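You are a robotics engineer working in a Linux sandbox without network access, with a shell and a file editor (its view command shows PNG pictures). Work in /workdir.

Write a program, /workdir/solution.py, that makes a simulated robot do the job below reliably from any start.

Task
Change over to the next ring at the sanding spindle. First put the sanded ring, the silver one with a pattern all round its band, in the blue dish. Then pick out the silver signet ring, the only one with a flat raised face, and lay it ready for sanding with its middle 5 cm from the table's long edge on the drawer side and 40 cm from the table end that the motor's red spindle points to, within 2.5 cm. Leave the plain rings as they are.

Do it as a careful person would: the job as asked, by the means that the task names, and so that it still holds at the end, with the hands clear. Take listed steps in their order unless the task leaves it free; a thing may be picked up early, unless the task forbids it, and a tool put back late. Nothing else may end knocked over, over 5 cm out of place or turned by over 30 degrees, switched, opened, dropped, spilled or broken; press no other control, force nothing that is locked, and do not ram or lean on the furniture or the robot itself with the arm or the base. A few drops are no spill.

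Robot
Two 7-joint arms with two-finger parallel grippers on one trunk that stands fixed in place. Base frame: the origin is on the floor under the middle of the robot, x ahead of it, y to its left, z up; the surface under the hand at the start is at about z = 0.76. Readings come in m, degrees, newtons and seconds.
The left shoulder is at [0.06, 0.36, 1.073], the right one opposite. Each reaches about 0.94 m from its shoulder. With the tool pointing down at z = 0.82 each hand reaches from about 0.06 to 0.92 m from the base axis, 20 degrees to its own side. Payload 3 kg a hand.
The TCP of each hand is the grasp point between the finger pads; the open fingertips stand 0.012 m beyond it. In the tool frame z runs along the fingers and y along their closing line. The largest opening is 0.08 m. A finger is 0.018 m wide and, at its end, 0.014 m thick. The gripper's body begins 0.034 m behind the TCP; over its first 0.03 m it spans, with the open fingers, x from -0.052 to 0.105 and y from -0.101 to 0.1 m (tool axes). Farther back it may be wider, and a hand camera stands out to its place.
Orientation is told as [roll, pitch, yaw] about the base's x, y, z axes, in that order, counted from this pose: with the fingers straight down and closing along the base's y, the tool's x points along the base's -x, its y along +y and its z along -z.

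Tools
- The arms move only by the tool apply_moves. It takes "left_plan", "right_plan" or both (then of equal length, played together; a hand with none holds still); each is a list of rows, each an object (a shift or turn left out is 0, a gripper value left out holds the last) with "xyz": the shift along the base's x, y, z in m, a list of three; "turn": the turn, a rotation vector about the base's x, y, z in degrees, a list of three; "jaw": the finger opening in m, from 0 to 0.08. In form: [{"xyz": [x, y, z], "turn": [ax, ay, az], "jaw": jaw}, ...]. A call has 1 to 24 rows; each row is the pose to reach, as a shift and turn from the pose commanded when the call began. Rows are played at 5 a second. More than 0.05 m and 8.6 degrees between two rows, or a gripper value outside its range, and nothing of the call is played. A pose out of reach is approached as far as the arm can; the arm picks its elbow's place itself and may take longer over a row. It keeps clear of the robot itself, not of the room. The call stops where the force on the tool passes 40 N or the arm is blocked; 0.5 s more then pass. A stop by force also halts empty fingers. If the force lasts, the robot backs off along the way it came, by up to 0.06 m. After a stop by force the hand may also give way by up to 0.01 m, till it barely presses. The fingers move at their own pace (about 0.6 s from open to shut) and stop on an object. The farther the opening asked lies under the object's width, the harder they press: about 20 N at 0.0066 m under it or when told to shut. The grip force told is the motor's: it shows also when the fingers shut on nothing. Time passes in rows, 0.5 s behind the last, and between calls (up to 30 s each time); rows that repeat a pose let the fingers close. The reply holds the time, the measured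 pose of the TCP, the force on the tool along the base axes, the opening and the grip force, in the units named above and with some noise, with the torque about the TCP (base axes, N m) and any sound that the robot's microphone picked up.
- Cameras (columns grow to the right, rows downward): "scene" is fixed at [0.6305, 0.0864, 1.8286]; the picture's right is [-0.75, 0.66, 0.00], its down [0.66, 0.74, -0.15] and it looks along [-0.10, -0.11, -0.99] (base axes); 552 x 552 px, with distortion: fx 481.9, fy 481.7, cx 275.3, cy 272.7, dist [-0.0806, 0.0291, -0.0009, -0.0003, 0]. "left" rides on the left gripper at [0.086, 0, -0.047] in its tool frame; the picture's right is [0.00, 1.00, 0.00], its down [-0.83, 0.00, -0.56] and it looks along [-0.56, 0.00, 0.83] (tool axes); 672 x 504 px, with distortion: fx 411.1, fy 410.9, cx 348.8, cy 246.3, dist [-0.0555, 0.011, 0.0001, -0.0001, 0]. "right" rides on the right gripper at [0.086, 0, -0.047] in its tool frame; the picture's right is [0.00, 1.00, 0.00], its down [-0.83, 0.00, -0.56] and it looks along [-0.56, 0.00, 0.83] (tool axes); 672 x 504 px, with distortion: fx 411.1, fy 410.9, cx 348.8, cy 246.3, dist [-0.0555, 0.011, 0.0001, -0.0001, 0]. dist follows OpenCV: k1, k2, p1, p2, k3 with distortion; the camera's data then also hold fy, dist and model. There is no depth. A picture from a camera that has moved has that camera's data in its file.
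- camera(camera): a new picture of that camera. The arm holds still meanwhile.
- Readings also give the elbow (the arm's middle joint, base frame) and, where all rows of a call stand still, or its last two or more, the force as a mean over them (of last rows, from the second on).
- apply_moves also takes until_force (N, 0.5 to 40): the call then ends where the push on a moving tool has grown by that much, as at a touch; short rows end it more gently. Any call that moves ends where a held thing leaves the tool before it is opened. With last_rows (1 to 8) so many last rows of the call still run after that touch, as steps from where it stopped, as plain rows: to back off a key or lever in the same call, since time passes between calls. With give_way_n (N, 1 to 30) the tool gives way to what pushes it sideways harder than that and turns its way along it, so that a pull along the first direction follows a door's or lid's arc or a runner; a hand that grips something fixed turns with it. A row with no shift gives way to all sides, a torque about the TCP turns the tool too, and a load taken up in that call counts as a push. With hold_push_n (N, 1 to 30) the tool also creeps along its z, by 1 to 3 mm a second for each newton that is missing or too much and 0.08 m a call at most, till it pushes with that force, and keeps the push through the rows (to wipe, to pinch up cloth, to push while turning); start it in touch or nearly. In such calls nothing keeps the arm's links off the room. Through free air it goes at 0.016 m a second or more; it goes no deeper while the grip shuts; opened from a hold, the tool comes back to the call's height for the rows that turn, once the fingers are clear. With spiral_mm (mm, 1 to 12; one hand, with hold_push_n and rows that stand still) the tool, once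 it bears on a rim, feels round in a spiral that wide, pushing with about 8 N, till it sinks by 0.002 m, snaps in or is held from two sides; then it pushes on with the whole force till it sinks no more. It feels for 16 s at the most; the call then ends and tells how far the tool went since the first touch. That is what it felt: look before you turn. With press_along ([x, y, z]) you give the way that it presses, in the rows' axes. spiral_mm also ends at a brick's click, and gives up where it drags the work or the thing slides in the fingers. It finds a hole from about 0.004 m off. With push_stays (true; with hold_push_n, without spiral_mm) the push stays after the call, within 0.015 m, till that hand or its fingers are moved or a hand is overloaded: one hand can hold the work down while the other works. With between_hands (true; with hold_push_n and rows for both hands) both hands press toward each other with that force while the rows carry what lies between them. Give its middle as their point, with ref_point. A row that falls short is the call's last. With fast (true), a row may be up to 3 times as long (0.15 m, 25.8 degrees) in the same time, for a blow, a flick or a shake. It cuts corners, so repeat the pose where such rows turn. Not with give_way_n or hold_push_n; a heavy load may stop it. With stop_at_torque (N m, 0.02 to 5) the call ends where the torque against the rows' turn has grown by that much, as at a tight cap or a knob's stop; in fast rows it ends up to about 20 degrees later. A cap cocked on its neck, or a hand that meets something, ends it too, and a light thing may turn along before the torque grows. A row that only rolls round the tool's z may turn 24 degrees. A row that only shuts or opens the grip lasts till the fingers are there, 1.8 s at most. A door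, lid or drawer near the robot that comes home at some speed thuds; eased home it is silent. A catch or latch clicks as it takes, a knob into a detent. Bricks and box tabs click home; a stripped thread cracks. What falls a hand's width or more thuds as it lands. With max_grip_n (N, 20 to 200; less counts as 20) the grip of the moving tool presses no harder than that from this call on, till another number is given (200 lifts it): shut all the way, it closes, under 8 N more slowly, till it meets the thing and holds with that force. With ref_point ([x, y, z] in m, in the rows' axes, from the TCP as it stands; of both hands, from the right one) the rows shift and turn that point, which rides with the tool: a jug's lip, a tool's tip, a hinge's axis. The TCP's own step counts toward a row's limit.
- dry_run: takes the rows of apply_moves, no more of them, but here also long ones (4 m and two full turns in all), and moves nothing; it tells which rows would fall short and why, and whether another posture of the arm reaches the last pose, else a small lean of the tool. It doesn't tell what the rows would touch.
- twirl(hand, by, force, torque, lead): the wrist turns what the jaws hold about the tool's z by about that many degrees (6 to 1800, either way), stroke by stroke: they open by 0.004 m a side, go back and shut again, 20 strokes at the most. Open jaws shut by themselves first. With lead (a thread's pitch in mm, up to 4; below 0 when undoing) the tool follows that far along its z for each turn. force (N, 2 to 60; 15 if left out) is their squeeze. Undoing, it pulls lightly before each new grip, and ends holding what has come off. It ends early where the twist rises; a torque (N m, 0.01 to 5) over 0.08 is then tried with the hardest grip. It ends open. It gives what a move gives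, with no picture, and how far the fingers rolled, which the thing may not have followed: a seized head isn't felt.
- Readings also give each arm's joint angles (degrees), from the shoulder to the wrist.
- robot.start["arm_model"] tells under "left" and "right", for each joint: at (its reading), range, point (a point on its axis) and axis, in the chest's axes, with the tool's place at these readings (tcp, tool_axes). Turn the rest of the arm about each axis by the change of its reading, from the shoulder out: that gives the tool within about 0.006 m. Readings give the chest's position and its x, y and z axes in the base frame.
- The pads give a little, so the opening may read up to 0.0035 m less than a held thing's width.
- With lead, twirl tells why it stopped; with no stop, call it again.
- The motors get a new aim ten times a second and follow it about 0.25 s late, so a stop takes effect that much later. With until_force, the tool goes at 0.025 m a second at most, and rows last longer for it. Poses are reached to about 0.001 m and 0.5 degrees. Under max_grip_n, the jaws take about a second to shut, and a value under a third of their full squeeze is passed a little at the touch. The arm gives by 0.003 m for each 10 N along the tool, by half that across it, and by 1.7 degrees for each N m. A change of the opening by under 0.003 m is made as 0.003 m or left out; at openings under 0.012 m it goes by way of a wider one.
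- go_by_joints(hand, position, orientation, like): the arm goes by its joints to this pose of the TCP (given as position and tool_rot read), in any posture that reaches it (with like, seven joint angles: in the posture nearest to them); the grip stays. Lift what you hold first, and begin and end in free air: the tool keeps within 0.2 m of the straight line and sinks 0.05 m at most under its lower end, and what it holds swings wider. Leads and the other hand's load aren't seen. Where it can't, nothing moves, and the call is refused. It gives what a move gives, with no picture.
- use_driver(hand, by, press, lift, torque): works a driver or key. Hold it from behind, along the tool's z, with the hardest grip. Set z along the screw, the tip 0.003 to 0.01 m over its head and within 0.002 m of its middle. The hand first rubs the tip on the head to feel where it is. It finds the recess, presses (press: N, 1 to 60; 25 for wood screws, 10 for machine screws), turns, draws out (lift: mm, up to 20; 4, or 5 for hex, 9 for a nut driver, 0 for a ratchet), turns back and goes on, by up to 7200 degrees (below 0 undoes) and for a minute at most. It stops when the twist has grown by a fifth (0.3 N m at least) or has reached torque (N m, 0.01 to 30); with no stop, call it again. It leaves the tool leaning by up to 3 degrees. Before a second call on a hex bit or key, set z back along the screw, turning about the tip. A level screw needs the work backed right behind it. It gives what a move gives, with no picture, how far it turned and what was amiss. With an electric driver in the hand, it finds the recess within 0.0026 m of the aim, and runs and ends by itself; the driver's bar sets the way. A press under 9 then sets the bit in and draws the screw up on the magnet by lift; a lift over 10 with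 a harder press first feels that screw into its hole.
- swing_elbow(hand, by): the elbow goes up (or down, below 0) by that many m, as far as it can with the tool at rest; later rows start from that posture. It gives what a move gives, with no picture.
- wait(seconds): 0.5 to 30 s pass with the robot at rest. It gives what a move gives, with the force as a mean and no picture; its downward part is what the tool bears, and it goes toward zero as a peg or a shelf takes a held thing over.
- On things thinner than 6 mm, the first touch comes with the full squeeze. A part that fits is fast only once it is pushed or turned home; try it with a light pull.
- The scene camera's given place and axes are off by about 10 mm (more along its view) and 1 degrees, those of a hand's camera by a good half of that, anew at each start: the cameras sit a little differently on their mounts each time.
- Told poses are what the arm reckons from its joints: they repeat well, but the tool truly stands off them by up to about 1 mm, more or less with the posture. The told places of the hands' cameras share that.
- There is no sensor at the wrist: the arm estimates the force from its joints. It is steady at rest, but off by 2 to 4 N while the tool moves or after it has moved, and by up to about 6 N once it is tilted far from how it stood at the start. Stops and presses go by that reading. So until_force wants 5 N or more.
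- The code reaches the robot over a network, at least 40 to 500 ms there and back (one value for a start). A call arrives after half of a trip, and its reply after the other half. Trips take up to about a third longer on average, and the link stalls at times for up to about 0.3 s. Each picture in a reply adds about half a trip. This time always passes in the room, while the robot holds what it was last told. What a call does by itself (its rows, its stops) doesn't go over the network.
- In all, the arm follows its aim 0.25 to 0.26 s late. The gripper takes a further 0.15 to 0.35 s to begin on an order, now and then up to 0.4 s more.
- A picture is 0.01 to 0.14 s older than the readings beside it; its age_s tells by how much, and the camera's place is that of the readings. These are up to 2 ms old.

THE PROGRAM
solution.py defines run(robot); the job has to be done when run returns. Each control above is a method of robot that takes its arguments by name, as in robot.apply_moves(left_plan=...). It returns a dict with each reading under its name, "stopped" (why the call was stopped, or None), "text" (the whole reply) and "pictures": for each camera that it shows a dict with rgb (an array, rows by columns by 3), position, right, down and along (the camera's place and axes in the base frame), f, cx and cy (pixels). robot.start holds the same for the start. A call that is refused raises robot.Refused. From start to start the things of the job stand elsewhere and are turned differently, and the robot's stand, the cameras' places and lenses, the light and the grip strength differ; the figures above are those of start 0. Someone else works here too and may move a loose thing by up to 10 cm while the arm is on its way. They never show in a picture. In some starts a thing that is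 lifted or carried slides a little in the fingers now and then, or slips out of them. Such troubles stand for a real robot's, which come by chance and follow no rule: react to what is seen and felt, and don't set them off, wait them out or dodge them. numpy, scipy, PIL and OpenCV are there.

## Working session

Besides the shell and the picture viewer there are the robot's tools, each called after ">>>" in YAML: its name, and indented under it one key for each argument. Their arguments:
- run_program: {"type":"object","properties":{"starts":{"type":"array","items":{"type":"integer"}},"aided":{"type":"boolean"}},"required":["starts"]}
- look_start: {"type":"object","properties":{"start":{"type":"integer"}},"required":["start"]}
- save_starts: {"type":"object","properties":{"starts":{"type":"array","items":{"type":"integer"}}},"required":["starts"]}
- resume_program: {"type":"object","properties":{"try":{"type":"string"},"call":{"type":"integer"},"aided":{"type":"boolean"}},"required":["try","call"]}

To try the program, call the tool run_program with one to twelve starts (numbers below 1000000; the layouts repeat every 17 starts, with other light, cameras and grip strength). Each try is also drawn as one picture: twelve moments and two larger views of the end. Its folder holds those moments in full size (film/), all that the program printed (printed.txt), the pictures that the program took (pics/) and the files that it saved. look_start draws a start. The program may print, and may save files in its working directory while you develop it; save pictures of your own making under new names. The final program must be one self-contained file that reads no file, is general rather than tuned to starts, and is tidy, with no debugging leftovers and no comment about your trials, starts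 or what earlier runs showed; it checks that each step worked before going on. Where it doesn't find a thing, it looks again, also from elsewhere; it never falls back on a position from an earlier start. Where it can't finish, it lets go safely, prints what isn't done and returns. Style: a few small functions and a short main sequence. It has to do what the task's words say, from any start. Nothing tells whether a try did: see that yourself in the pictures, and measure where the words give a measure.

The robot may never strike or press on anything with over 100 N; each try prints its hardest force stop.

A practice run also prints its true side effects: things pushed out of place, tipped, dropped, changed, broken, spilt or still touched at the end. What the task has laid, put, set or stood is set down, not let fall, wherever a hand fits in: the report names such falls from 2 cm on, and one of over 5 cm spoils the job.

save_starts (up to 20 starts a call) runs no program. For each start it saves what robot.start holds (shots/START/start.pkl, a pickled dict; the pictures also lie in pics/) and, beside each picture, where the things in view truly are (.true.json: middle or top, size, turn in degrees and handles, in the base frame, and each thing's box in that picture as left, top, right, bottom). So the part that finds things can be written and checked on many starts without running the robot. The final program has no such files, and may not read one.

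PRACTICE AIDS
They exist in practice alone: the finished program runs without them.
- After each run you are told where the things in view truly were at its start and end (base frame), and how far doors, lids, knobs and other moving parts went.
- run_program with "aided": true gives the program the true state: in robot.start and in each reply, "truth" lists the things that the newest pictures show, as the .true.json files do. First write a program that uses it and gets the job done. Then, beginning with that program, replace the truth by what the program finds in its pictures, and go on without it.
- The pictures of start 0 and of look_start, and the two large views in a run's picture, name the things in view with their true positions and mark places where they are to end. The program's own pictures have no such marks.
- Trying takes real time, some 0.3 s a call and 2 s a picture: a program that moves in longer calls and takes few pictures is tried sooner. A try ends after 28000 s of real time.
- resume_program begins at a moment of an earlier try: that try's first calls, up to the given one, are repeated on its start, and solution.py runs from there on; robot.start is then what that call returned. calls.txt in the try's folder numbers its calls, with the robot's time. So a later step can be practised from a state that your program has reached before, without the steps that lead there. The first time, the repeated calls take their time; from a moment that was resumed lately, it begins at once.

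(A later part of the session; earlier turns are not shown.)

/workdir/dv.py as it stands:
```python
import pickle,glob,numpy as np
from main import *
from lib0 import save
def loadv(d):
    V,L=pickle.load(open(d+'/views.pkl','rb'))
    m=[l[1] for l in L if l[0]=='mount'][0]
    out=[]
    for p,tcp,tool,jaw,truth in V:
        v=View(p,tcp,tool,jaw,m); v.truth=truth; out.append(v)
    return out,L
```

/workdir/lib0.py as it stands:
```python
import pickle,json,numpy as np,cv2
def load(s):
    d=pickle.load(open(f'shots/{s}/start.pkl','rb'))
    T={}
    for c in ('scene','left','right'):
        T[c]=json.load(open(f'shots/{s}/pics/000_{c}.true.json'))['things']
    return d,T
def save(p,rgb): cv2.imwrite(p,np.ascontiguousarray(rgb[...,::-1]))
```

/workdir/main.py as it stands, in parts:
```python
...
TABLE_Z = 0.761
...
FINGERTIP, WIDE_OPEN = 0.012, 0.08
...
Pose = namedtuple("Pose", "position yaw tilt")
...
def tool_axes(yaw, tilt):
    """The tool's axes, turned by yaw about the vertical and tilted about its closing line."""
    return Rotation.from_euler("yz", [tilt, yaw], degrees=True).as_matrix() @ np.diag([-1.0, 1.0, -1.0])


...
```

>>> run_program:
  starts: [1,3,4,5,6,7,8]
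  aided: true

```text
start 1: the program ran to its end; ended at 162 s after 94 calls; force stops 0; side effects: none; picture: runs/008_start1/film.png
truly, at the start (base frame, m): large patterned polished silver ring middle [0.406, 0.153, 0.767], turned 5.0 degrees; dish for sanded rings middle [0.68, -0.268, 0.769], turned -174.0 degrees; mid-size cast silver signet ring middle [0.647, -0.051, 0.769], turned -140.0 degrees; newspaper before the tray top [0.34, 0.15, 0.762], turned -90.0 degrees; sanding spindle middle [0.411, 0.318, 0.845], turned to 0.0 degrees (shut 0.0, open 360.0); dust tray middle [0.479, 0.279, 0.783], turned -87.0 degrees; upper newspaper sheet middle [0.49, 0.218, 0.761], its own corners [[0.293, 0.385, 0.761], [0.302, 0.041, 0.765], [0.687, 0.05, 0.764], [0.678, 0.395, 0.766]], 100% lying open; lower newspaper sheet middle [0.492, 0.24, 0.76], its own corners [[0.295, 0.391, 0.76], [0.32, 0.062, 0.76], [0.688, 0.089, 0.761], [0.664, 0.418, 0.761]], 100% lying open; brown wire scrap middle [0.493, 0.159, 0.762], turned -90.0 degrees; small narrow plain cast silver ring middle [0.453, 0.146, 0.765], turned -90.0 degrees; wire scrap middle [0.455, 0.328, 0.765], turned -90.0 degrees; red polishing mop middle [0.585, 0.144, 0.769], turned -90.0 degrees; mid-size wide plain polished silver ring middle [0.405, 0.109, 0.772], turned -167.0 degrees; small narrow plain cast silver ring middle [0.352, 0.242, 0.764], turned -90.0 degrees; mid-size wide plain cast silver ring middle [0.432, 0.087, 0.765], turned -90.0 degrees; mid-size wide plain polished silver ring middle [0.406, 0.097, 0.766], turned 147.0 degrees
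truly, at the end (base frame, m): large patterned polished silver ring middle [0.687, -0.266, 0.771], turned -69.0 degrees; dish for sanded rings middle [0.68, -0.268, 0.769], turned -174.0 degrees; mid-size cast silver signet ring middle [0.35, 0.089, 0.765], turned -144.0 degrees; newspaper before the tray top [0.34, 0.15, 0.762], turned -90.0 degrees; mid-size wide plain polished silver ring middle [0.405, 0.109, 0.772], turned -167.0 degrees; mid-size wide plain polished silver ring middle [0.406, 0.097, 0.766], turned 147.0 degrees; mid-size wide plain cast silver ring middle [0.432, 0.087, 0.765], turned -90.0 degrees; small narrow plain cast silver ring middle [0.453, 0.146, 0.765], turned -90.0 degrees; paint brush middle [0.415, -0.045, 0.768], turned 6.0 degrees; small narrow plain cast silver ring middle [0.352, 0.242, 0.764], turned -90.0 degrees; brown wire scrap middle [0.493, 0.159, 0.762], turned -90.0 degrees; upper newspaper sheet middle [0.49, 0.218, 0.761], its own corners [[0.294, 0.386, 0.761], [0.302, 0.041, 0.766], [0.686, 0.05, 0.764], [0.678, 0.395, 0.766]], 100% lying open; sanding spindle middle [0.411, 0.318, 0.845], turned to 0.0 degrees (shut 0.0, open 360.0); lower newspaper sheet middle [0.492, 0.24, 0.76], its own corners [[0.295, 0.391, 0.76], [0.319, 0.062, 0.76], [0.688, 0.089, 0.761], [0.664, 0.418, 0.761]], 100% lying open; wire scrap middle [0.4, 0.299, 0.765], turned -90.0 degrees; dust tray middle [0.479, 0.279, 0.783], turned -87.0 degrees
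truly, parts that move: sanding spindle turns from 0 (shut) to 360 (open) degrees: 0 at the start, 0 to 0 on the way, 0 at the end; kitchen scale tare button slides from 0 (shut) to 2 (open) mm: -0 at the start, -0 to -0 on the way, -0 at the end
Done.

start 3: the program ran to its end; ended at 166 s after 101 calls; force stops 0; side effects: none; picture: runs/008_start3/film.png
truly, at the start (base frame, m): large patterned polished silver ring middle [0.449, 0.163, 0.767], turned -71.0 degrees; dish for sanded rings middle [0.744, -0.238, 0.769], turned -5.0 degrees; mid-size cast silver signet ring middle [0.697, -0.051, 0.769], turned -140.0 degrees; newspaper before the tray top [0.39, 0.15, 0.762], turned -90.0 degrees; sanding spindle middle [0.461, 0.318, 0.845], turned to 0.0 degrees (shut 0.0, open 360.0); kitchen scale middle [0.49, -0.21, 0.769], turned -94.0 degrees; brown wire scrap middle [0.543, 0.159, 0.762], turned -90.0 degrees; small narrow plain cast silver ring middle [0.503, 0.146, 0.765], turned -90.0 degrees; kitchen scale tare button middle [0.4, -0.259, 0.779], slid to -0.0 (shut 0.0, open 0.002); upper newspaper sheet middle [0.54, 0.218, 0.761], its own corners [[0.343, 0.385, 0.761], [0.352, 0.041, 0.765], [0.737, 0.05, 0.764], [0.728, 0.395, 0.766]], 100% lying open; dust tray middle [0.529, 0.279, 0.783], turned -87.0 degrees; red polishing mop middle [0.635, 0.144, 0.769], turned -90.0 degrees; lower newspaper sheet middle [0.542, 0.24, 0.76], its own corners [[0.345, 0.391, 0.76], [0.37, 0.062, 0.76], [0.738, 0.089, 0.761], [0.714, 0.418, 0.761]], 100% lying open; mid-size wide plain polished silver ring middle [0.455, 0.109, 0.772], turned -167.0 degrees; mid-size wide plain cast silver ring middle [0.482, 0.087, 0.765],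 turned -90.0 degrees; mid-size wide plain polished silver ring middle [0.456, 0.097, 0.766], turned 147.0 degrees
truly, at the end (base frame, m): large patterned polished silver ring middle [0.753, -0.232, 0.771], turned -137.0 degrees; dish for sanded rings middle [0.744, -0.238, 0.769], turned -5.0 degrees; mid-size cast silver signet ring middle [0.401, 0.091, 0.765], turned 131.0 degrees; newspaper before the tray top [0.39, 0.15, 0.762], turned -90.0 degrees; mid-size wide plain polished silver ring middle [0.455, 0.109, 0.772], turned -167.0 degrees; mid-size wide plain polished silver ring middle [0.456, 0.097, 0.766], turned 147.0 degrees; mid-size wide plain cast silver ring middle [0.482, 0.087, 0.765], turned -90.0 degrees; small narrow plain cast silver ring middle [0.503, 0.146, 0.765], turned -90.0 degrees; paint brush middle [0.465, -0.045, 0.768], turned 6.0 degrees; small narrow plain cast silver ring middle [0.402, 0.242, 0.764], turned -90.0 degrees; brown wire scrap middle [0.543, 0.159, 0.762], turned -90.0 degrees; upper newspaper sheet middle [0.54, 0.218, 0.761], its own corners [[0.343, 0.385, 0.761], [0.352, 0.041, 0.765], [0.737, 0.05, 0.764], [0.728, 0.395, 0.766]], 100% lying open; sanding spindle middle [0.461, 0.318, 0.845], turned to 0.0 degrees (shut 0.0, open 360.0); lower newspaper sheet middle [0.542, 0.24, 0.76], its own corners [[0.345, 0.391, 0.76], [0.37, 0.062, 0.76], [0.738, 0.089, 0.761], [0.714, 0.418, 0.761]], 100% lying open; wire scrap middle [0.45, 0.298, 0.765], turned -90.0 degrees; dust tray middle [0.529, 0.279, 0.783], turned -87.0 degrees
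truly, parts that move: sanding spindle turns from 0 (shut) to 360 (open) degrees: 0 at the start, 0 to 0 on the way, 0 at the end; kitchen scale tare button slides from 0 (shut) to 2 (open) mm: -0 at the start, -0 to -0 on the way, -0 at the end
Done.

start 4: the program ran to its end; ended at 160 s after 97 calls; force stops 0; side effects: none; picture: runs/008_start4/film.png
truly, at the start (base frame, m): large patterned polished silver ring middle [0.47, 0.1, 0.767], turned -90.0 degrees; dish for sanded rings middle [0.737, -0.253, 0.769], turned 151.0 degrees; mid-size cast silver signet ring middle [0.697, -0.101, 0.769], turned -140.0 degrees; newspaper before the tray top [0.39, 0.1, 0.762], turned -90.0 degrees; sanding spindle middle [0.461, 0.268, 0.845], turned to 0.0 degrees (shut 0.0, open 360.0); kitchen scale tare button middle [0.4, -0.309, 0.779], slid to -0.0 (shut 0.0, open 0.002); kitchen scale middle [0.49, -0.26, 0.769], turned -94.0 degrees; dust tray middle [0.529, 0.229, 0.783], turned -87.0 degrees; upper newspaper sheet middle [0.54, 0.168, 0.761], its own corners [[0.343, 0.335, 0.761], [0.352, -0.009, 0.765], [0.737, 0.0, 0.764], [0.728, 0.345, 0.766]], 100% lying open; lower newspaper sheet middle [0.542, 0.19, 0.76], its own corners [[0.345, 0.341, 0.76], [0.369, 0.012, 0.76], [0.738, 0.039, 0.761], [0.714, 0.368, 0.761]], 100% lying open; brown wire scrap middle [0.543, 0.109, 0.762], turned -90.0 degrees; small narrow plain cast silver ring middle [0.503, 0.096, 0.765], turned -90.0 degrees; red polishing mop middle [0.635, 0.094, 0.769], turned -90.0 degrees; wire scrap middle [0.505, 0.278, 0.765], turned -90.0 degrees; mid-size wide plain polished silver ring middle [0.455, 0.057, 0.772], turned -168.0 degrees; mid-size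 wide plain cast silver ring middle [0.482, 0.037, 0.765], turned -90.0 degrees
truly, at the end (base frame, m): large patterned polished silver ring middle [0.745, -0.253, 0.771], turned -114.0 degrees; dish for sanded rings middle [0.737, -0.253, 0.769], turned 151.0 degrees; mid-size cast silver signet ring middle [0.397, 0.04, 0.765], turned -148.0 degrees; newspaper before the tray top [0.39, 0.1, 0.762], turned -90.0 degrees; mid-size wide plain polished silver ring middle [0.455, 0.059, 0.772], turned -166.0 degrees; mid-size wide plain polished silver ring middle [0.456, 0.046, 0.766], turned 147.0 degrees; mid-size wide plain cast silver ring middle [0.482, 0.037, 0.765], turned -90.0 degrees; small narrow plain cast silver ring middle [0.503, 0.096, 0.765], turned -90.0 degrees; paint brush middle [0.465, -0.095, 0.768], turned 6.0 degrees; small narrow plain cast silver ring middle [0.402, 0.192, 0.764], turned -90.0 degrees; brown wire scrap middle [0.543, 0.109, 0.762], turned -90.0 degrees; upper newspaper sheet middle [0.54, 0.168, 0.761], its own corners [[0.343, 0.335, 0.761], [0.352, -0.009, 0.766], [0.737, 0.0, 0.764], [0.728, 0.345, 0.766]], 100% lying open; sanding spindle middle [0.461, 0.268, 0.845], turned to 0.0 degrees (shut 0.0, open 360.0); lower newspaper sheet middle [0.542, 0.19, 0.76], its own corners [[0.345, 0.341, 0.76], [0.37, 0.012, 0.76], [0.738, 0.039, 0.761], [0.714, 0.368, 0.761]], 100% lying open; wire scrap middle [0.45, 0.248, 0.765], turned -90.0 degrees; dust tray middle [0.529, 0.229, 0.783], turned -87.0 degrees
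truly, parts that move: sanding spindle turns from 0 (shut) to 360 (open) degrees: 0 at the start, 0 to 0 on the way, 0 at the end; kitchen scale tare button slides from 0 (shut) to 2 (open) mm: -0 at the start, -0 to -0 on the way, -0 at the end
Done.

start 5: the program ran to its end; ended at 159 s after 94 calls; force stops 0; side effects: none; picture: runs/008_start5/film.png
truly, at the start (base frame, m): large patterned polished silver ring middle [0.524, 0.134, 0.767], turned 5.0 degrees; dish for sanded rings middle [0.716, -0.237, 0.769], turned 178.0 degrees; mid-size cast silver signet ring middle [0.647, -0.051, 0.769], turned -140.0 degrees; newspaper before the tray top [0.34, 0.15, 0.762], turned -90.0 degrees; kitchen scale middle [0.44, -0.21, 0.769], turned -94.0 degrees; large wide plain cast silver ring middle [0.652, -0.083, 0.769], turned -73.0 degrees; red polishing mop middle [0.585, 0.144, 0.769], turned -90.0 degrees; sanding spindle middle [0.411, 0.318, 0.845], turned to 0.0 degrees (shut 0.0, open 360.0); casting dish middle [0.665, -0.05, 0.769], turned -86.0 degrees; upper newspaper sheet middle [0.49, 0.218, 0.761], its own corners [[0.293, 0.385, 0.761], [0.302, 0.041, 0.765], [0.687, 0.05, 0.764], [0.678, 0.395, 0.766]], 100% lying open; dust tray middle [0.479, 0.279, 0.783], turned -87.0 degrees; lower newspaper sheet middle [0.492, 0.24, 0.76], its own corners [[0.295, 0.391, 0.76], [0.32, 0.062, 0.76], [0.688, 0.089, 0.761], [0.664, 0.418, 0.761]], 100% lying open; kitchen scale tare button middle [0.35, -0.259, 0.779], slid to -0.0 (shut 0.0, open 0.002); small narrow plain cast silver ring middle [0.646, -0.018, 0.768], turned 153.0 degrees; small narrow plain cast silver ring middle [0.453, 0.146, 0.765], turned -90.0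 degrees; mid-size wide plain cast silver ring middle [0.432, 0.087, 0.765], turned -90.0 degrees
truly, at the end (base frame, m): large patterned polished silver ring middle [0.721, -0.236, 0.771], turned 11.0 degrees; dish for sanded rings middle [0.716, -0.237, 0.769], turned 178.0 degrees; mid-size cast silver signet ring middle [0.352, 0.091, 0.765], turned 132.0 degrees; newspaper before the tray top [0.34, 0.15, 0.762], turned -90.0 degrees; mid-size wide plain polished silver ring middle [0.405, 0.109, 0.772], turned -167.0 degrees; mid-size wide plain polished silver ring middle [0.406, 0.097, 0.766], turned 147.0 degrees; mid-size wide plain cast silver ring middle [0.432, 0.087, 0.765], turned -90.0 degrees; paint brush middle [0.415, -0.045, 0.768], turned 6.0 degrees; small narrow plain cast silver ring middle [0.453, 0.146, 0.765], turned -90.0 degrees; small narrow plain cast silver ring middle [0.352, 0.242, 0.764], turned -90.0 degrees; brown wire scrap middle [0.493, 0.159, 0.762], turned -90.0 degrees; upper newspaper sheet middle [0.49, 0.218, 0.761], its own corners [[0.293, 0.385, 0.761], [0.302, 0.041, 0.765], [0.687, 0.05, 0.764], [0.678, 0.395, 0.766]], 100% lying open; sanding spindle middle [0.411, 0.318, 0.845], turned to 0.0 degrees (shut 0.0, open 360.0); lower newspaper sheet middle [0.492, 0.24, 0.76], its own corners [[0.295, 0.391, 0.76], [0.319, 0.062, 0.76], [0.688, 0.089, 0.761], [0.664, 0.418, 0.761]], 100% lying open; dust tray middle [0.479, 0.279, 0.783], turned -87.0 degrees; red polishing mop middle [0.585, 0.144, 0.769], turned -90.0 degrees
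truly, parts that move: sanding spindle turns from 0 (shut) to 360 (open) degrees: 0 at the start, 0 to 0 on the way, 0 at the end; kitchen scale tare button slides from 0 (shut) to 2 (open) mm: -0 at the start, -0 to -0 on the way, -0 at the end
Done.

start 6: the program ran to its end; ended at 162 s after 95 calls; force stops 0; side effects: none; picture: runs/008_start6/film.png
truly, at the start (base frame, m): large patterned polished silver ring middle [0.476, 0.113, 0.767], turned 16.0 degrees; dish for sanded rings middle [0.69, -0.294, 0.769], turned 79.0 degrees; mid-size cast silver signet ring middle [0.697, -0.101, 0.769], turned -140.0 degrees; newspaper before the tray top [0.39, 0.1, 0.762], turned -90.0 degrees; sanding spindle middle [0.461, 0.268, 0.845], turned to 0.0 degrees (shut 0.0, open 360.0); red polishing mop middle [0.635, 0.094, 0.769], turned -90.0 degrees; kitchen scale middle [0.49, -0.26, 0.769], turned -94.0 degrees; dust tray middle [0.529, 0.229, 0.783], turned -87.0 degrees; upper newspaper sheet middle [0.54, 0.168, 0.761], its own corners [[0.343, 0.335, 0.761], [0.352, -0.009, 0.765], [0.737, 0.0, 0.764], [0.728, 0.345, 0.766]], 100% lying open; lower newspaper sheet middle [0.542, 0.19, 0.76], its own corners [[0.345, 0.341, 0.76], [0.369, 0.012, 0.76], [0.738, 0.039, 0.761], [0.714, 0.368, 0.761]], 100% lying open; brown wire scrap middle [0.543, 0.109, 0.762], turned -90.0 degrees; small narrow plain cast silver ring middle [0.503, 0.096, 0.765], turned -90.0 degrees; wire scrap middle [0.505, 0.278, 0.765], turned -90.0 degrees; mid-size wide plain polished silver ring middle [0.455, 0.059, 0.772], turned -167.0 degrees; mid-size wide plain cast silver ring middle [0.482, 0.037, 0.765], turned -90.0 degrees; mid-size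 wide plain polished silver ring middle [0.456, 0.047, 0.766], turned 147.0 degrees
truly, at the end (base frame, m): large patterned polished silver ring middle [0.699, -0.288, 0.771], turned -85.0 degrees; dish for sanded rings middle [0.69, -0.294, 0.769], turned 79.0 degrees; mid-size cast silver signet ring middle [0.401, 0.04, 0.765], turned 124.0 degrees; newspaper before the tray top [0.39, 0.1, 0.762], turned -90.0 degrees; mid-size wide plain polished silver ring middle [0.454, 0.06, 0.772], turned -166.0 degrees; mid-size wide plain polished silver ring middle [0.456, 0.047, 0.766], turned 147.0 degrees; mid-size wide plain cast silver ring middle [0.481, 0.037, 0.765], turned -90.0 degrees; paint brush middle [0.465, -0.095, 0.768], turned 6.0 degrees; small narrow plain cast silver ring middle [0.502, 0.096, 0.765], turned -90.0 degrees; small narrow plain cast silver ring middle [0.402, 0.193, 0.764], turned -90.0 degrees; brown wire scrap middle [0.542, 0.109, 0.762], turned -90.0 degrees; upper newspaper sheet middle [0.54, 0.168, 0.761], its own corners [[0.344, 0.336, 0.761], [0.351, -0.008, 0.765], [0.736, -0.001, 0.764], [0.728, 0.344, 0.766]], 100% lying open; sanding spindle middle [0.461, 0.268, 0.845], turned to 0.0 degrees (shut 0.0, open 360.0); lower newspaper sheet middle [0.541, 0.19, 0.76], its own corners [[0.345, 0.341, 0.76], [0.369, 0.012, 0.76], [0.738, 0.039, 0.761], [0.714, 0.368, 0.761]], 100% lying open; dust tray middle [0.528, 0.229, 0.783], turned -88.0 degrees; red polishing mop middle [0.634, 0.094, 0.769], turned -90.0 degrees
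truly, parts that move: sanding spindle turns from 0 (shut) to 360 (open) degrees: 0 at the start, 0 to 0 on the way, 0 at the end; kitchen scale tare button slides from 0 (shut) to 2 (open) mm: -0 at the start, -0 to -0 on the way, -0 at the end
Done.

start 7: the program ran to its end; ended at 144 s after 95 calls; force stops 0; side effects: none; picture: runs/008_start7/film.png
truly, at the start (base frame, m): large patterned polished silver ring middle [0.471, 0.161, 0.767], turned -47.0 degrees; dish for sanded rings middle [0.693, -0.209, 0.769], turned 61.0 degrees; mid-size cast silver signet ring middle [0.697, -0.051, 0.769], turned -140.0 degrees; newspaper before the tray top [0.39, 0.15, 0.762], turned -90.0 degrees; sanding spindle middle [0.461, 0.318, 0.845], turned to 0.0 degrees (shut 0.0, open 360.0); red polishing mop middle [0.635, 0.144, 0.769], turned -90.0 degrees; upper newspaper sheet middle [0.54, 0.218, 0.761], its own corners [[0.343, 0.385, 0.761], [0.352, 0.041, 0.765], [0.737, 0.05, 0.764], [0.728, 0.395, 0.766]], 100% lying open; brown wire scrap middle [0.543, 0.159, 0.762], turned -90.0 degrees; lower newspaper sheet middle [0.542, 0.24, 0.76], its own corners [[0.345, 0.391, 0.76], [0.37, 0.062, 0.76], [0.738, 0.089, 0.761], [0.714, 0.418, 0.761]], 100% lying open; kitchen scale middle [0.49, -0.21, 0.769], turned -94.0 degrees; dust tray middle [0.529, 0.279, 0.783], turned -87.0 degrees; small narrow plain cast silver ring middle [0.503, 0.146, 0.765], turned -90.0 degrees; kitchen scale tare button middle [0.4, -0.259, 0.779], slid to -0.0 (shut 0.0, open 0.002); wire scrap middle [0.505, 0.328, 0.765], turned -90.0 degrees; mid-size wide plain polished silver ring middle [0.455, 0.109, 0.772], turned -167.0 degrees; mid-size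 wide plain cast silver ring middle [0.482, 0.087, 0.765], turned -90.0 degrees
truly, at the end (base frame, m): large patterned polished silver ring middle [0.702, -0.205, 0.771], turned -153.0 degrees; dish for sanded rings middle [0.693, -0.209, 0.769], turned 61.0 degrees; mid-size cast silver signet ring middle [0.401, 0.089, 0.765], turned -147.0 degrees; newspaper before the tray top [0.39, 0.15, 0.762], turned -90.0 degrees; mid-size wide plain polished silver ring middle [0.45, 0.112, 0.772], turned -165.0 degrees; mid-size wide plain polished silver ring middle [0.452, 0.1, 0.766], turned 145.0 degrees; mid-size wide plain cast silver ring middle [0.477, 0.088, 0.765], turned -91.0 degrees; small narrow plain cast silver ring middle [0.5, 0.147, 0.765], turned -91.0 degrees; paint brush middle [0.465, -0.045, 0.768], turned 6.0 degrees; brown wire scrap middle [0.54, 0.159, 0.762], turned -91.0 degrees; small narrow plain cast silver ring middle [0.401, 0.246, 0.764], turned -91.0 degrees; upper newspaper sheet middle [0.538, 0.218, 0.761], its own corners [[0.346, 0.39, 0.761], [0.346, 0.045, 0.765], [0.731, 0.046, 0.764], [0.73, 0.39, 0.766]], 100% lying open; sanding spindle middle [0.461, 0.318, 0.845], turned to 0.0 degrees (shut 0.0, open 360.0); lower newspaper sheet middle [0.54, 0.24, 0.76], its own corners [[0.347, 0.395, 0.76], [0.364, 0.066, 0.76], [0.734, 0.085, 0.761], [0.717, 0.414, 0.761]], 100% lying open; wire scrap middle [0.45, 0.301, 0.765], turned -91.0 degrees; dust tray middle [0.528, 0.28, 0.783], turned -89.0 degrees
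truly, parts that move: sanding spindle turns from 0 (shut) to 360 (open) degrees: 0 at the start, 0 to 0 on the way, 0 at the end; kitchen scale tare button slides from 0 (shut) to 2 (open) mm: -0 at the start, -0 to -0 on the way, -0 at the end
Done.

start 8: the program ran to its end; ended at 156 s after 102 calls; force stops 0; side effects: none; picture: runs/008_start8/film.png
truly, at the start (base frame, m): large patterned polished silver ring middle [0.385, 0.2, 0.767], turned 44.0 degrees; dish for sanded rings middle [0.7, -0.185, 0.769], turned -169.0 degrees; mid-size cast silver signet ring middle [0.647, -0.001, 0.769], turned -140.0 degrees; newspaper before the tray top [0.34, 0.2, 0.762], turned -90.0 degrees; sanding spindle middle [0.411, 0.368, 0.845], turned to 0.0 degrees (shut 0.0, open 360.0); kitchen scale middle [0.44, -0.16, 0.769], turned -94.0 degrees; dust tray middle [0.479, 0.329, 0.783], turned -87.0 degrees; lower newspaper sheet middle [0.492, 0.29, 0.76], its own corners [[0.295, 0.441, 0.76], [0.319, 0.112, 0.76], [0.688, 0.139, 0.761], [0.664, 0.469, 0.761]], 100% lying open; red polishing mop middle [0.585, 0.194, 0.769], turned -90.0 degrees; upper newspaper sheet middle [0.49, 0.268, 0.761], its own corners [[0.293, 0.435, 0.761], [0.302, 0.091, 0.765], [0.687, 0.1, 0.764], [0.678, 0.445, 0.766]], 100% lying open; large wide plain cast silver ring middle [0.652, -0.033, 0.769], turned -73.0 degrees; small narrow plain cast silver ring middle [0.453, 0.196, 0.765], turned -90.0 degrees; paint brush middle [0.415, 0.005, 0.768], turned 6.0 degrees; casting dish middle [0.665, 0.0, 0.769], turned -86.0 degrees; small narrow plain cast silver ring middle [0.646, 0.032, 0.768], turned 153.0 degrees; small narrow plain cast silver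 ring middle [0.352, 0.292, 0.764], turned -90.0 degrees
truly, at the end (base frame, m): large patterned polished silver ring middle [0.706, -0.181, 0.771], turned -25.0 degrees; dish for sanded rings middle [0.7, -0.185, 0.769], turned -169.0 degrees; mid-size cast silver signet ring middle [0.349, 0.141, 0.765], turned -147.0 degrees; newspaper before the tray top [0.34, 0.2, 0.762], turned -90.0 degrees; mid-size wide plain polished silver ring middle [0.405, 0.159, 0.772], turned -167.0 degrees; mid-size wide plain polished silver ring middle [0.406, 0.147, 0.766], turned 147.0 degrees; mid-size wide plain cast silver ring middle [0.432, 0.137, 0.765], turned -90.0 degrees; small narrow plain cast silver ring middle [0.453, 0.196, 0.765], turned -90.0 degrees; paint brush middle [0.415, 0.005, 0.768], turned 6.0 degrees; small narrow plain cast silver ring middle [0.352, 0.292, 0.764], turned -90.0 degrees; brown wire scrap middle [0.493, 0.209, 0.762], turned -90.0 degrees; upper newspaper sheet middle [0.49, 0.268, 0.761], its own corners [[0.293, 0.436, 0.761], [0.302, 0.091, 0.766], [0.687, 0.1, 0.764], [0.678, 0.445, 0.766]], 100% lying open; sanding spindle middle [0.411, 0.368, 0.845], turned to 0.0 degrees (shut 0.0, open 360.0); lower newspaper sheet middle [0.492, 0.29, 0.76], its own corners [[0.295, 0.441, 0.76], [0.319, 0.112, 0.76], [0.688, 0.139, 0.761], [0.664, 0.468, 0.761]], 100% lying open; wire scrap middle [0.4, 0.349, 0.765], turned -90.0 degrees; dust tray middle [0.479, 0.329, 0.783], turned -87.0 degrees
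truly, parts that move: sanding spindle turns from 0 (shut) to 360 (open) degrees: 0 at the start, 0 to 0 on the way, 0 at the end; pliers handle turns from 0 (shut) to 35 (open) degrees: 0 at the start, 0 to 0 on the way, 0 at the end; kitchen scale tare button slides from 0 (shut) to 2 (open) mm: -0 at the start, -0 to -0 on the way, -0 at the end
Done.
```

```bash
cd /workdir; for s in 1 3 4 5 6 7 8; do echo "== $s"; cat runs/008_start$s/log.txt | grep -E -A1 "^roomiest" | grep -v "^--" | sed 's/roomiest_pose.*->//' | paste - - | cut -c1-150; done; grep -E "mv#(19|2[0-5]) " runs/008_start7/log.txt | cut -c1-200;  grep -E "mv#(19|2[0-5]) " runs/008_start6/log.txt | cut -c1-200
cat > t_scan.py <<'E'
from dv import *
import sys
def show(d):
    V,L=loadv(d)
    sc=[l for l in L if l[0]=='scan']; rp=[l for l in L if l[0]=='roomiest_pose'][0]
    foot=rp[1][0]; obs=rp[1][3]; pose=Pose(*rp[2])
    N=640;k=N/0.28
    im=np.full((N,N,3),255,np.uint8)
    def px(p): return (int(N/2-(p[1]-foot[1])*k),int(N/2-(p[0]-foot[0])*k))
    for p in obs:
        c=cv2.applyColorMap(np.uint8([[np.clip((p[2]-TABLE_Z)/0.1,0,1)*255]]),cv2.COLORMAP_JET)[0,0]
        cv2.circle(im,px(p),1,tuple(int(x) for x in c[::-1]),-1)
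    A=tool_axes(pose.yaw,pose.tilt); f=rp[1][2]/2+0.0145
    for x0,x1,y,z in [(-0.009, 0.009, f, FINGERTIP),(-0.011, 0.011, f + 0.013, -0.016),(-0.030, 0.030, 0.102, -0.034), (-0.054, 0.0, 0.017, -0.044), (0.0, 0.115, 0.025, -0.040)]:
        P=pose.position+np.array([(x0,-y,z),(x1,-y,z),(x1,y,z),(x0,y,z)])@A.T
        cv2.polylines(im,[np.array([px(p) for p in P])],True,(0,0,0))
    return im,V
ims=[show(d) for d in sys.argv[1:]]
save('viz/e.png',np.vstack([np.hstack([i for i,_ in ims]),np.hstack([V[16].rgb[:,:640] for _,V in ims])]))
E
python3 t_scan.py runs/008_start7 runs/008_start6 runs/007_start0
```

```text
== 1
 ([0.4066, 0.152, 0.776], 84, 0) [0.1s]	   gaps [ 6.9  6.9  5.9  6.5  0.4 12.5 29.1]
 ([0.6485, -0.0515, 0.7792], 48, 0) [0.1s]	   gaps [ 0.3 10.8 18.8 34.6 43.9 40.6 98.9]
 ([0.35, 0.089, 0.7765], 44, 0) [0.0s]	   gaps [21.9 22.7 26.1 31.2 36.3 49.8 76.7]
== 3
 ([0.4484, 0.1604, 0.7767], 76, -14) [0.1s]	   gaps [15.  16.7 21.4 16.7 11.3 20.3 48.5]
 ([0.6991, -0.0506, 0.7793], 136, -7) [0.1s]	   gaps [ 1.5 11.8 18.7 33.  49.2 31.9 95.1]
 ([0.3989, 0.0899, 0.7772], 44, -6.9) [0.0s]	   gaps [26.1 32.3 36.8 39.1 44.5 61.5 91.5]
== 4
 ([0.4671, 0.0988, 0.7778], 36, -14) [0.1s]	   gaps [ 4.  11.7  5.9  7.  24.3 22.8 41.9]
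 ([0.6976, -0.1003, 0.7803], 52, 0) [0.1s]	   gaps [ 0.6  9.8 16.7 34.7 45.3 40.7 99.6]
 ([0.3976, 0.0397, 0.7765], 44, -0.1) [0.0s]	   gaps [24.5 26.3 30.  31.4 35.3 49.4 78.9]
== 5
 ([0.5251, 0.134, 0.7754], 4, 0) [0.1s]	   gaps [20.  20.4 18.2  4.  40.3 27.2 57.6]
 ([0.6511, -0.0531, 0.7803], 132, -14) [0.1s]	   gaps [ 2.3  8.6 16.5 27.9 47.1 21.7 83.9]
 ([0.3476, 0.0877, 0.7778], 44, -14.1) [0.0s]	   gaps [ 25.4  34.8  39.   44.6  50.4  64.4 106. ]
== 6
 ([0.4776, 0.1085, 0.7777], 112, -14) [0.1s]	   gaps [ 3.9 11.7 14.   4.3 13.5 23.5 48.6]
 ([0.7002, -0.1035, 0.7809], 136, -14) [0.1s]	   gaps [ 2.8 10.2 17.7 27.2 47.6 22.  85.2]
 ([0.3976, 0.0367, 0.7778], 44, -14.1) [0.0s]	   gaps [22.3 21.7 23.8 39.2 49.3 33.2 93.8]
== 7
 ([0.472, 0.1566, 0.7773], 116, -14) [0.1s]	   gaps [ 5.7 12.  13.7  7.8  8.9 25.  48.4]
 ([0.6977, -0.0512, 0.7787], 52, 0) [0.1s]	   gaps [ 2.1  7.3 14.3 32.3 46.8 37.3 97.3]
 ([0.4, 0.09, 0.7765], 44, 0.1) [0.0s]	   gaps [22.7 25.1 29.2 31.1 36.2 55.4 77. ]
== 8
 ([0.3847, 0.1987, 0.7778], 80, -7) [0.1s]	   gaps [14.6 21.1 21.8 21.  16.2 28.1 43.3]
 ([0.6482, 0.0007, 0.7802], 52, 0) [0.1s]	   gaps [  1.6  10.3  18.2  35.1  47.5  42.2 101.1]
 ([0.35, 0.141, 0.7765], 44, 0.1) [0.0s]	   gaps [26.  29.  33.  33.8 38.8 58.3 75.9]
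   mv#19 t55.8 12 {}  [0.476, 0.1474, 0.8164] [-0.1, -13.9, 116.1] w 0.0307 g 0.1 F [0.9, -1.1, 0.3]  
   mv#20 t57.3 4 {}  [0.475, 0.1517, 0.7961] [-0.1, -13.8, 116.0] w 0.0307 g 0.0 F [0.0, 0.6, 1.2]  
   mv#21 t58.3 2 {}  [0.4742, 0.1514, 0.7972] [0.2, -14.5, 115.9] w 0.0307 g 0.1 F [1.5, 1.9, 0.1]  
   mv#22 t60.5 8 {'until_force': 7}  [0.4725, 0.1565, 0.7777] [0.2, -14.5, 115.9] w 0.0307 g 0.1 F [1.4, 1.3, 0.8]  
   mv#23 t62.5 5 {} 0.0 [0.4725, 0.1565, 0.7777] [0.2, -14.5, 115.9] w 0.0227 g 35.8 F [1.4, 1.2, 0.8]  
   mv#24 t64.0 5 {}  [0.4757, 0.1488, 0.8076] [0.2, -14.5, 115.9] w 0.0227 g 35.8 F [1.2, 0.1, -0.4]  
   mv#25 t67.8 16 {}  [0.6982, -0.206, 0.8096] [0.0, -14.3, 10.2] w 0.0227 g 35.8 F [0.9, -0.5, 0.8]  
   mv#19 t62.7 11 {}  [0.481, 0.0993, 0.8172] [0.2, -14.0, 111.7] w 0.0307 g 0.1 F [-1.0, -1.5, -0.5]  
   mv#20 t64.6 4 {}  [0.4802, 0.1035, 0.7964] [0.0, -14.0, 112.2] w 0.0307 g 0.1 F [-2.4, -1.8, -0.4]  
   mv#21 t65.8 2 {}  [0.4801, 0.1034, 0.7974] [0.0, -14.0, 112.2] w 0.0307 g 0.0 F [-2.5, -1.8, -0.2]  
   mv#22 t68.1 8 {'until_force': 7}  [0.4773, 0.1078, 0.7779] [0.0, -14.0, 112.2] w 0.0307 g 0.0 F [-1.6, -1.3, -0.1]  
   mv#23 t70.0 5 {} 0.0 [0.4772, 0.1078, 0.7779] [0.0, -14.0, 111.7] w 0.0228 g 37.2 F [-1.8, -1.2, -0.2]  
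   mv#24 t71.7 5 {}  [0.4803, 0.1011, 0.8078] [0.0, -14.0, 111.7] w 0.0228 g 36.9 F [0.3, -0.9, 0.2]  
   mv#25 t75.5 15 {}  [0.6947, -0.2921, 0.809] [-0.3, -14.0, 10.4] w 0.0228 g 37.3 F [-2.3, -0.4, -1.6]  
```

View /workdir/viz/e.png

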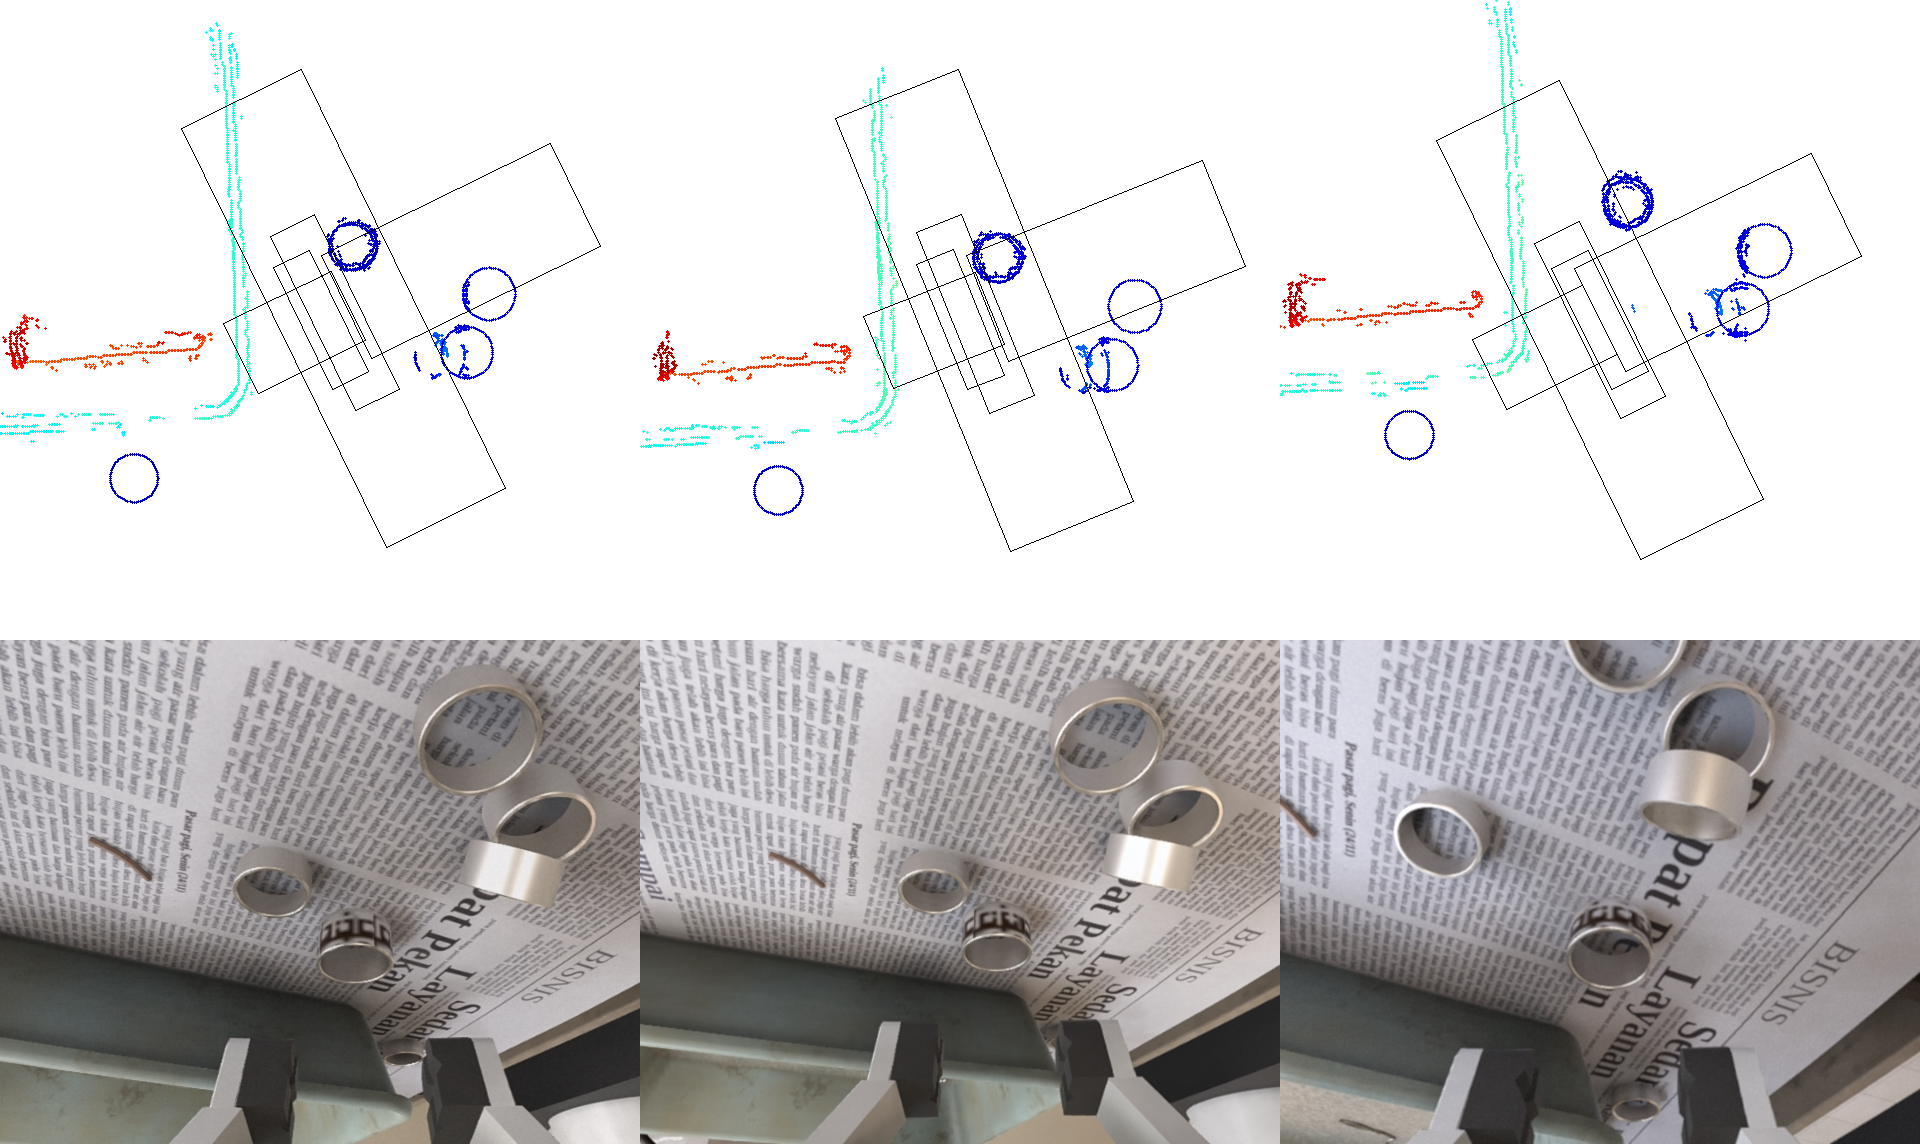

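```bash
cd /workdir && python3 - <<'E'
from dv import *
for d in ('runs/008_start7','runs/008_start6'):
    V,L=loadv(d); last=None
    for i,v in enumerate(V):
        for t in v.truth or []:
            if t['name'] in('dust tray','upper newspaper sheet'):
                k=(t['name'],t['centre'],t.get('yaw'),t.get('own_corners',[0])[0])
                if i>=13 and i<24: print(d,i,np.round(v.tcp,3),k)
E
sed -n 1,60p runs/008_start7/calls.txt | tail -24 | cut -c1-200; ls runs/008_start7/film
```

```text
runs/008_start7 13 [0.466 0.156 0.882] ('upper newspaper sheet', [0.54, 0.218, 0.761], None, [0.343, 0.385, 0.761])
runs/008_start7 13 [0.466 0.156 0.882] ('dust tray', [0.529, 0.279, 0.783], -87.0, 0)
runs/008_start7 14 [0.447 0.136 0.883] ('upper newspaper sheet', [0.54, 0.218, 0.761], None, [0.343, 0.385, 0.761])
runs/008_start7 14 [0.447 0.136 0.883] ('dust tray', [0.529, 0.279, 0.783], -87.0, 0)
runs/008_start7 15 [0.447 0.176 0.881] ('upper newspaper sheet', [0.54, 0.218, 0.761], None, [0.343, 0.385, 0.761])
runs/008_start7 15 [0.447 0.176 0.881] ('dust tray', [0.529, 0.279, 0.783], -87.0, 0)
runs/008_start7 16 [0.476 0.147 0.816] ('upper newspaper sheet', [0.54, 0.218, 0.761], None, [0.343, 0.385, 0.761])
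runs/008_start7 16 [0.476 0.147 0.816] ('dust tray', [0.529, 0.279, 0.783], -87.0, 0)
runs/008_start7 21 [0.391 0.081 0.9  ] ('upper newspaper sheet', [0.54, 0.218, 0.761], None, [0.343, 0.385, 0.761])
runs/008_start7 21 [0.391 0.081 0.9  ] ('dust tray', [0.529, 0.279, 0.783], -87.0, 0)
runs/008_start7 22 [0.368 0.057 0.9  ] ('upper newspaper sheet', [0.54, 0.218, 0.761], None, [0.343, 0.385, 0.761])
runs/008_start7 22 [0.368 0.057 0.9  ] ('dust tray', [0.529, 0.279, 0.783], -87.0, 0)
runs/008_start7 23 [0.368 0.104 0.9  ] ('upper newspaper sheet', [0.54, 0.218, 0.761], None, [0.343, 0.385, 0.761])
runs/008_start7 23 [0.368 0.104 0.9  ] ('dust tray', [0.529, 0.279, 0.783], -87.0, 0)
runs/008_start6 13 [0.473 0.108 0.882] ('upper newspaper sheet', [0.54, 0.168, 0.761], None, [0.343, 0.335, 0.761])
runs/008_start6 13 [0.473 0.108 0.882] ('dust tray', [0.529, 0.229, 0.783], -87.0, 0)
runs/008_start6 14 [0.453 0.087 0.883] ('upper newspaper sheet', [0.54, 0.168, 0.761], None, [0.343, 0.335, 0.761])
runs/008_start6 14 [0.453 0.087 0.883] ('dust tray', [0.529, 0.229, 0.783], -87.0, 0)
runs/008_start6 15 [0.452 0.128 0.882] ('upper newspaper sheet', [0.54, 0.168, 0.761], None, [0.343, 0.335, 0.761])
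runs/008_start6 15 [0.452 0.128 0.882] ('dust tray', [0.529, 0.229, 0.783], -87.0, 0)
runs/008_start6 16 [0.481 0.099 0.817] ('upper newspaper sheet', [0.54, 0.168, 0.761], None, [0.343, 0.335, 0.761])
runs/008_start6 16 [0.481 0.099 0.817] ('dust tray', [0.529, 0.229, 0.783], -87.0, 0)
runs/008_start6 21 [0.39 0.03 0.9 ] ('upper newspaper sheet', [0.54, 0.168, 0.761], None, [0.343, 0.335, 0.761])
runs/008_start6 21 [0.39 0.03 0.9 ] ('dust tray', [0.529, 0.229, 0.783], -87.0, 0)
runs/008_start6 22 [0.369 0.007 0.901] ('upper newspaper sheet', [0.54, 0.168, 0.761], None, [0.343, 0.335, 0.761])
runs/008_start6 22 [0.369 0.007 0.901] ('dust tray', [0.529, 0.229, 0.783], -87.0, 0)
runs/008_start6 23 [0.368 0.052 0.9  ] ('upper newspaper sheet', [0.54, 0.168, 0.761], None, [0.343, 0.335, 0.761])
runs/008_start6 23 [0.368 0.052 0.9  ] ('dust tray', [0.529, 0.229, 0.783], -87.0, 0)
37 57.3 s apply_moves
38 58.3 s apply_moves
39 60.5 s apply_moves
40 62.5 s apply_moves
41 64.0 s apply_moves
42 67.8 s apply_moves
43 67.9 s camera
44 69.1 s apply_moves
45 70.8 s apply_moves
46 73.5 s apply_moves
47 75.4 s apply_moves
48 77.4 s apply_moves
49 79.8 s apply_moves
50 81.4 s apply_moves
51 81.5 s camera
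52 83.5 s apply_moves
53 83.6 s camera
54 85.8 s apply_moves
55 85.9 s camera
56 90.0 s apply_moves
57 90.1 s camera
58 91.1 s apply_moves
59 91.2 s camera
60 92.4 s apply_moves
00_0s.png
01_13s.png
02_28s.png
03_47s.png
04_58s.png
05_69s.png
06_75s.png
07_90s.png
08_104s.png
09_116s.png
10_129s.png
11_144s.png
```

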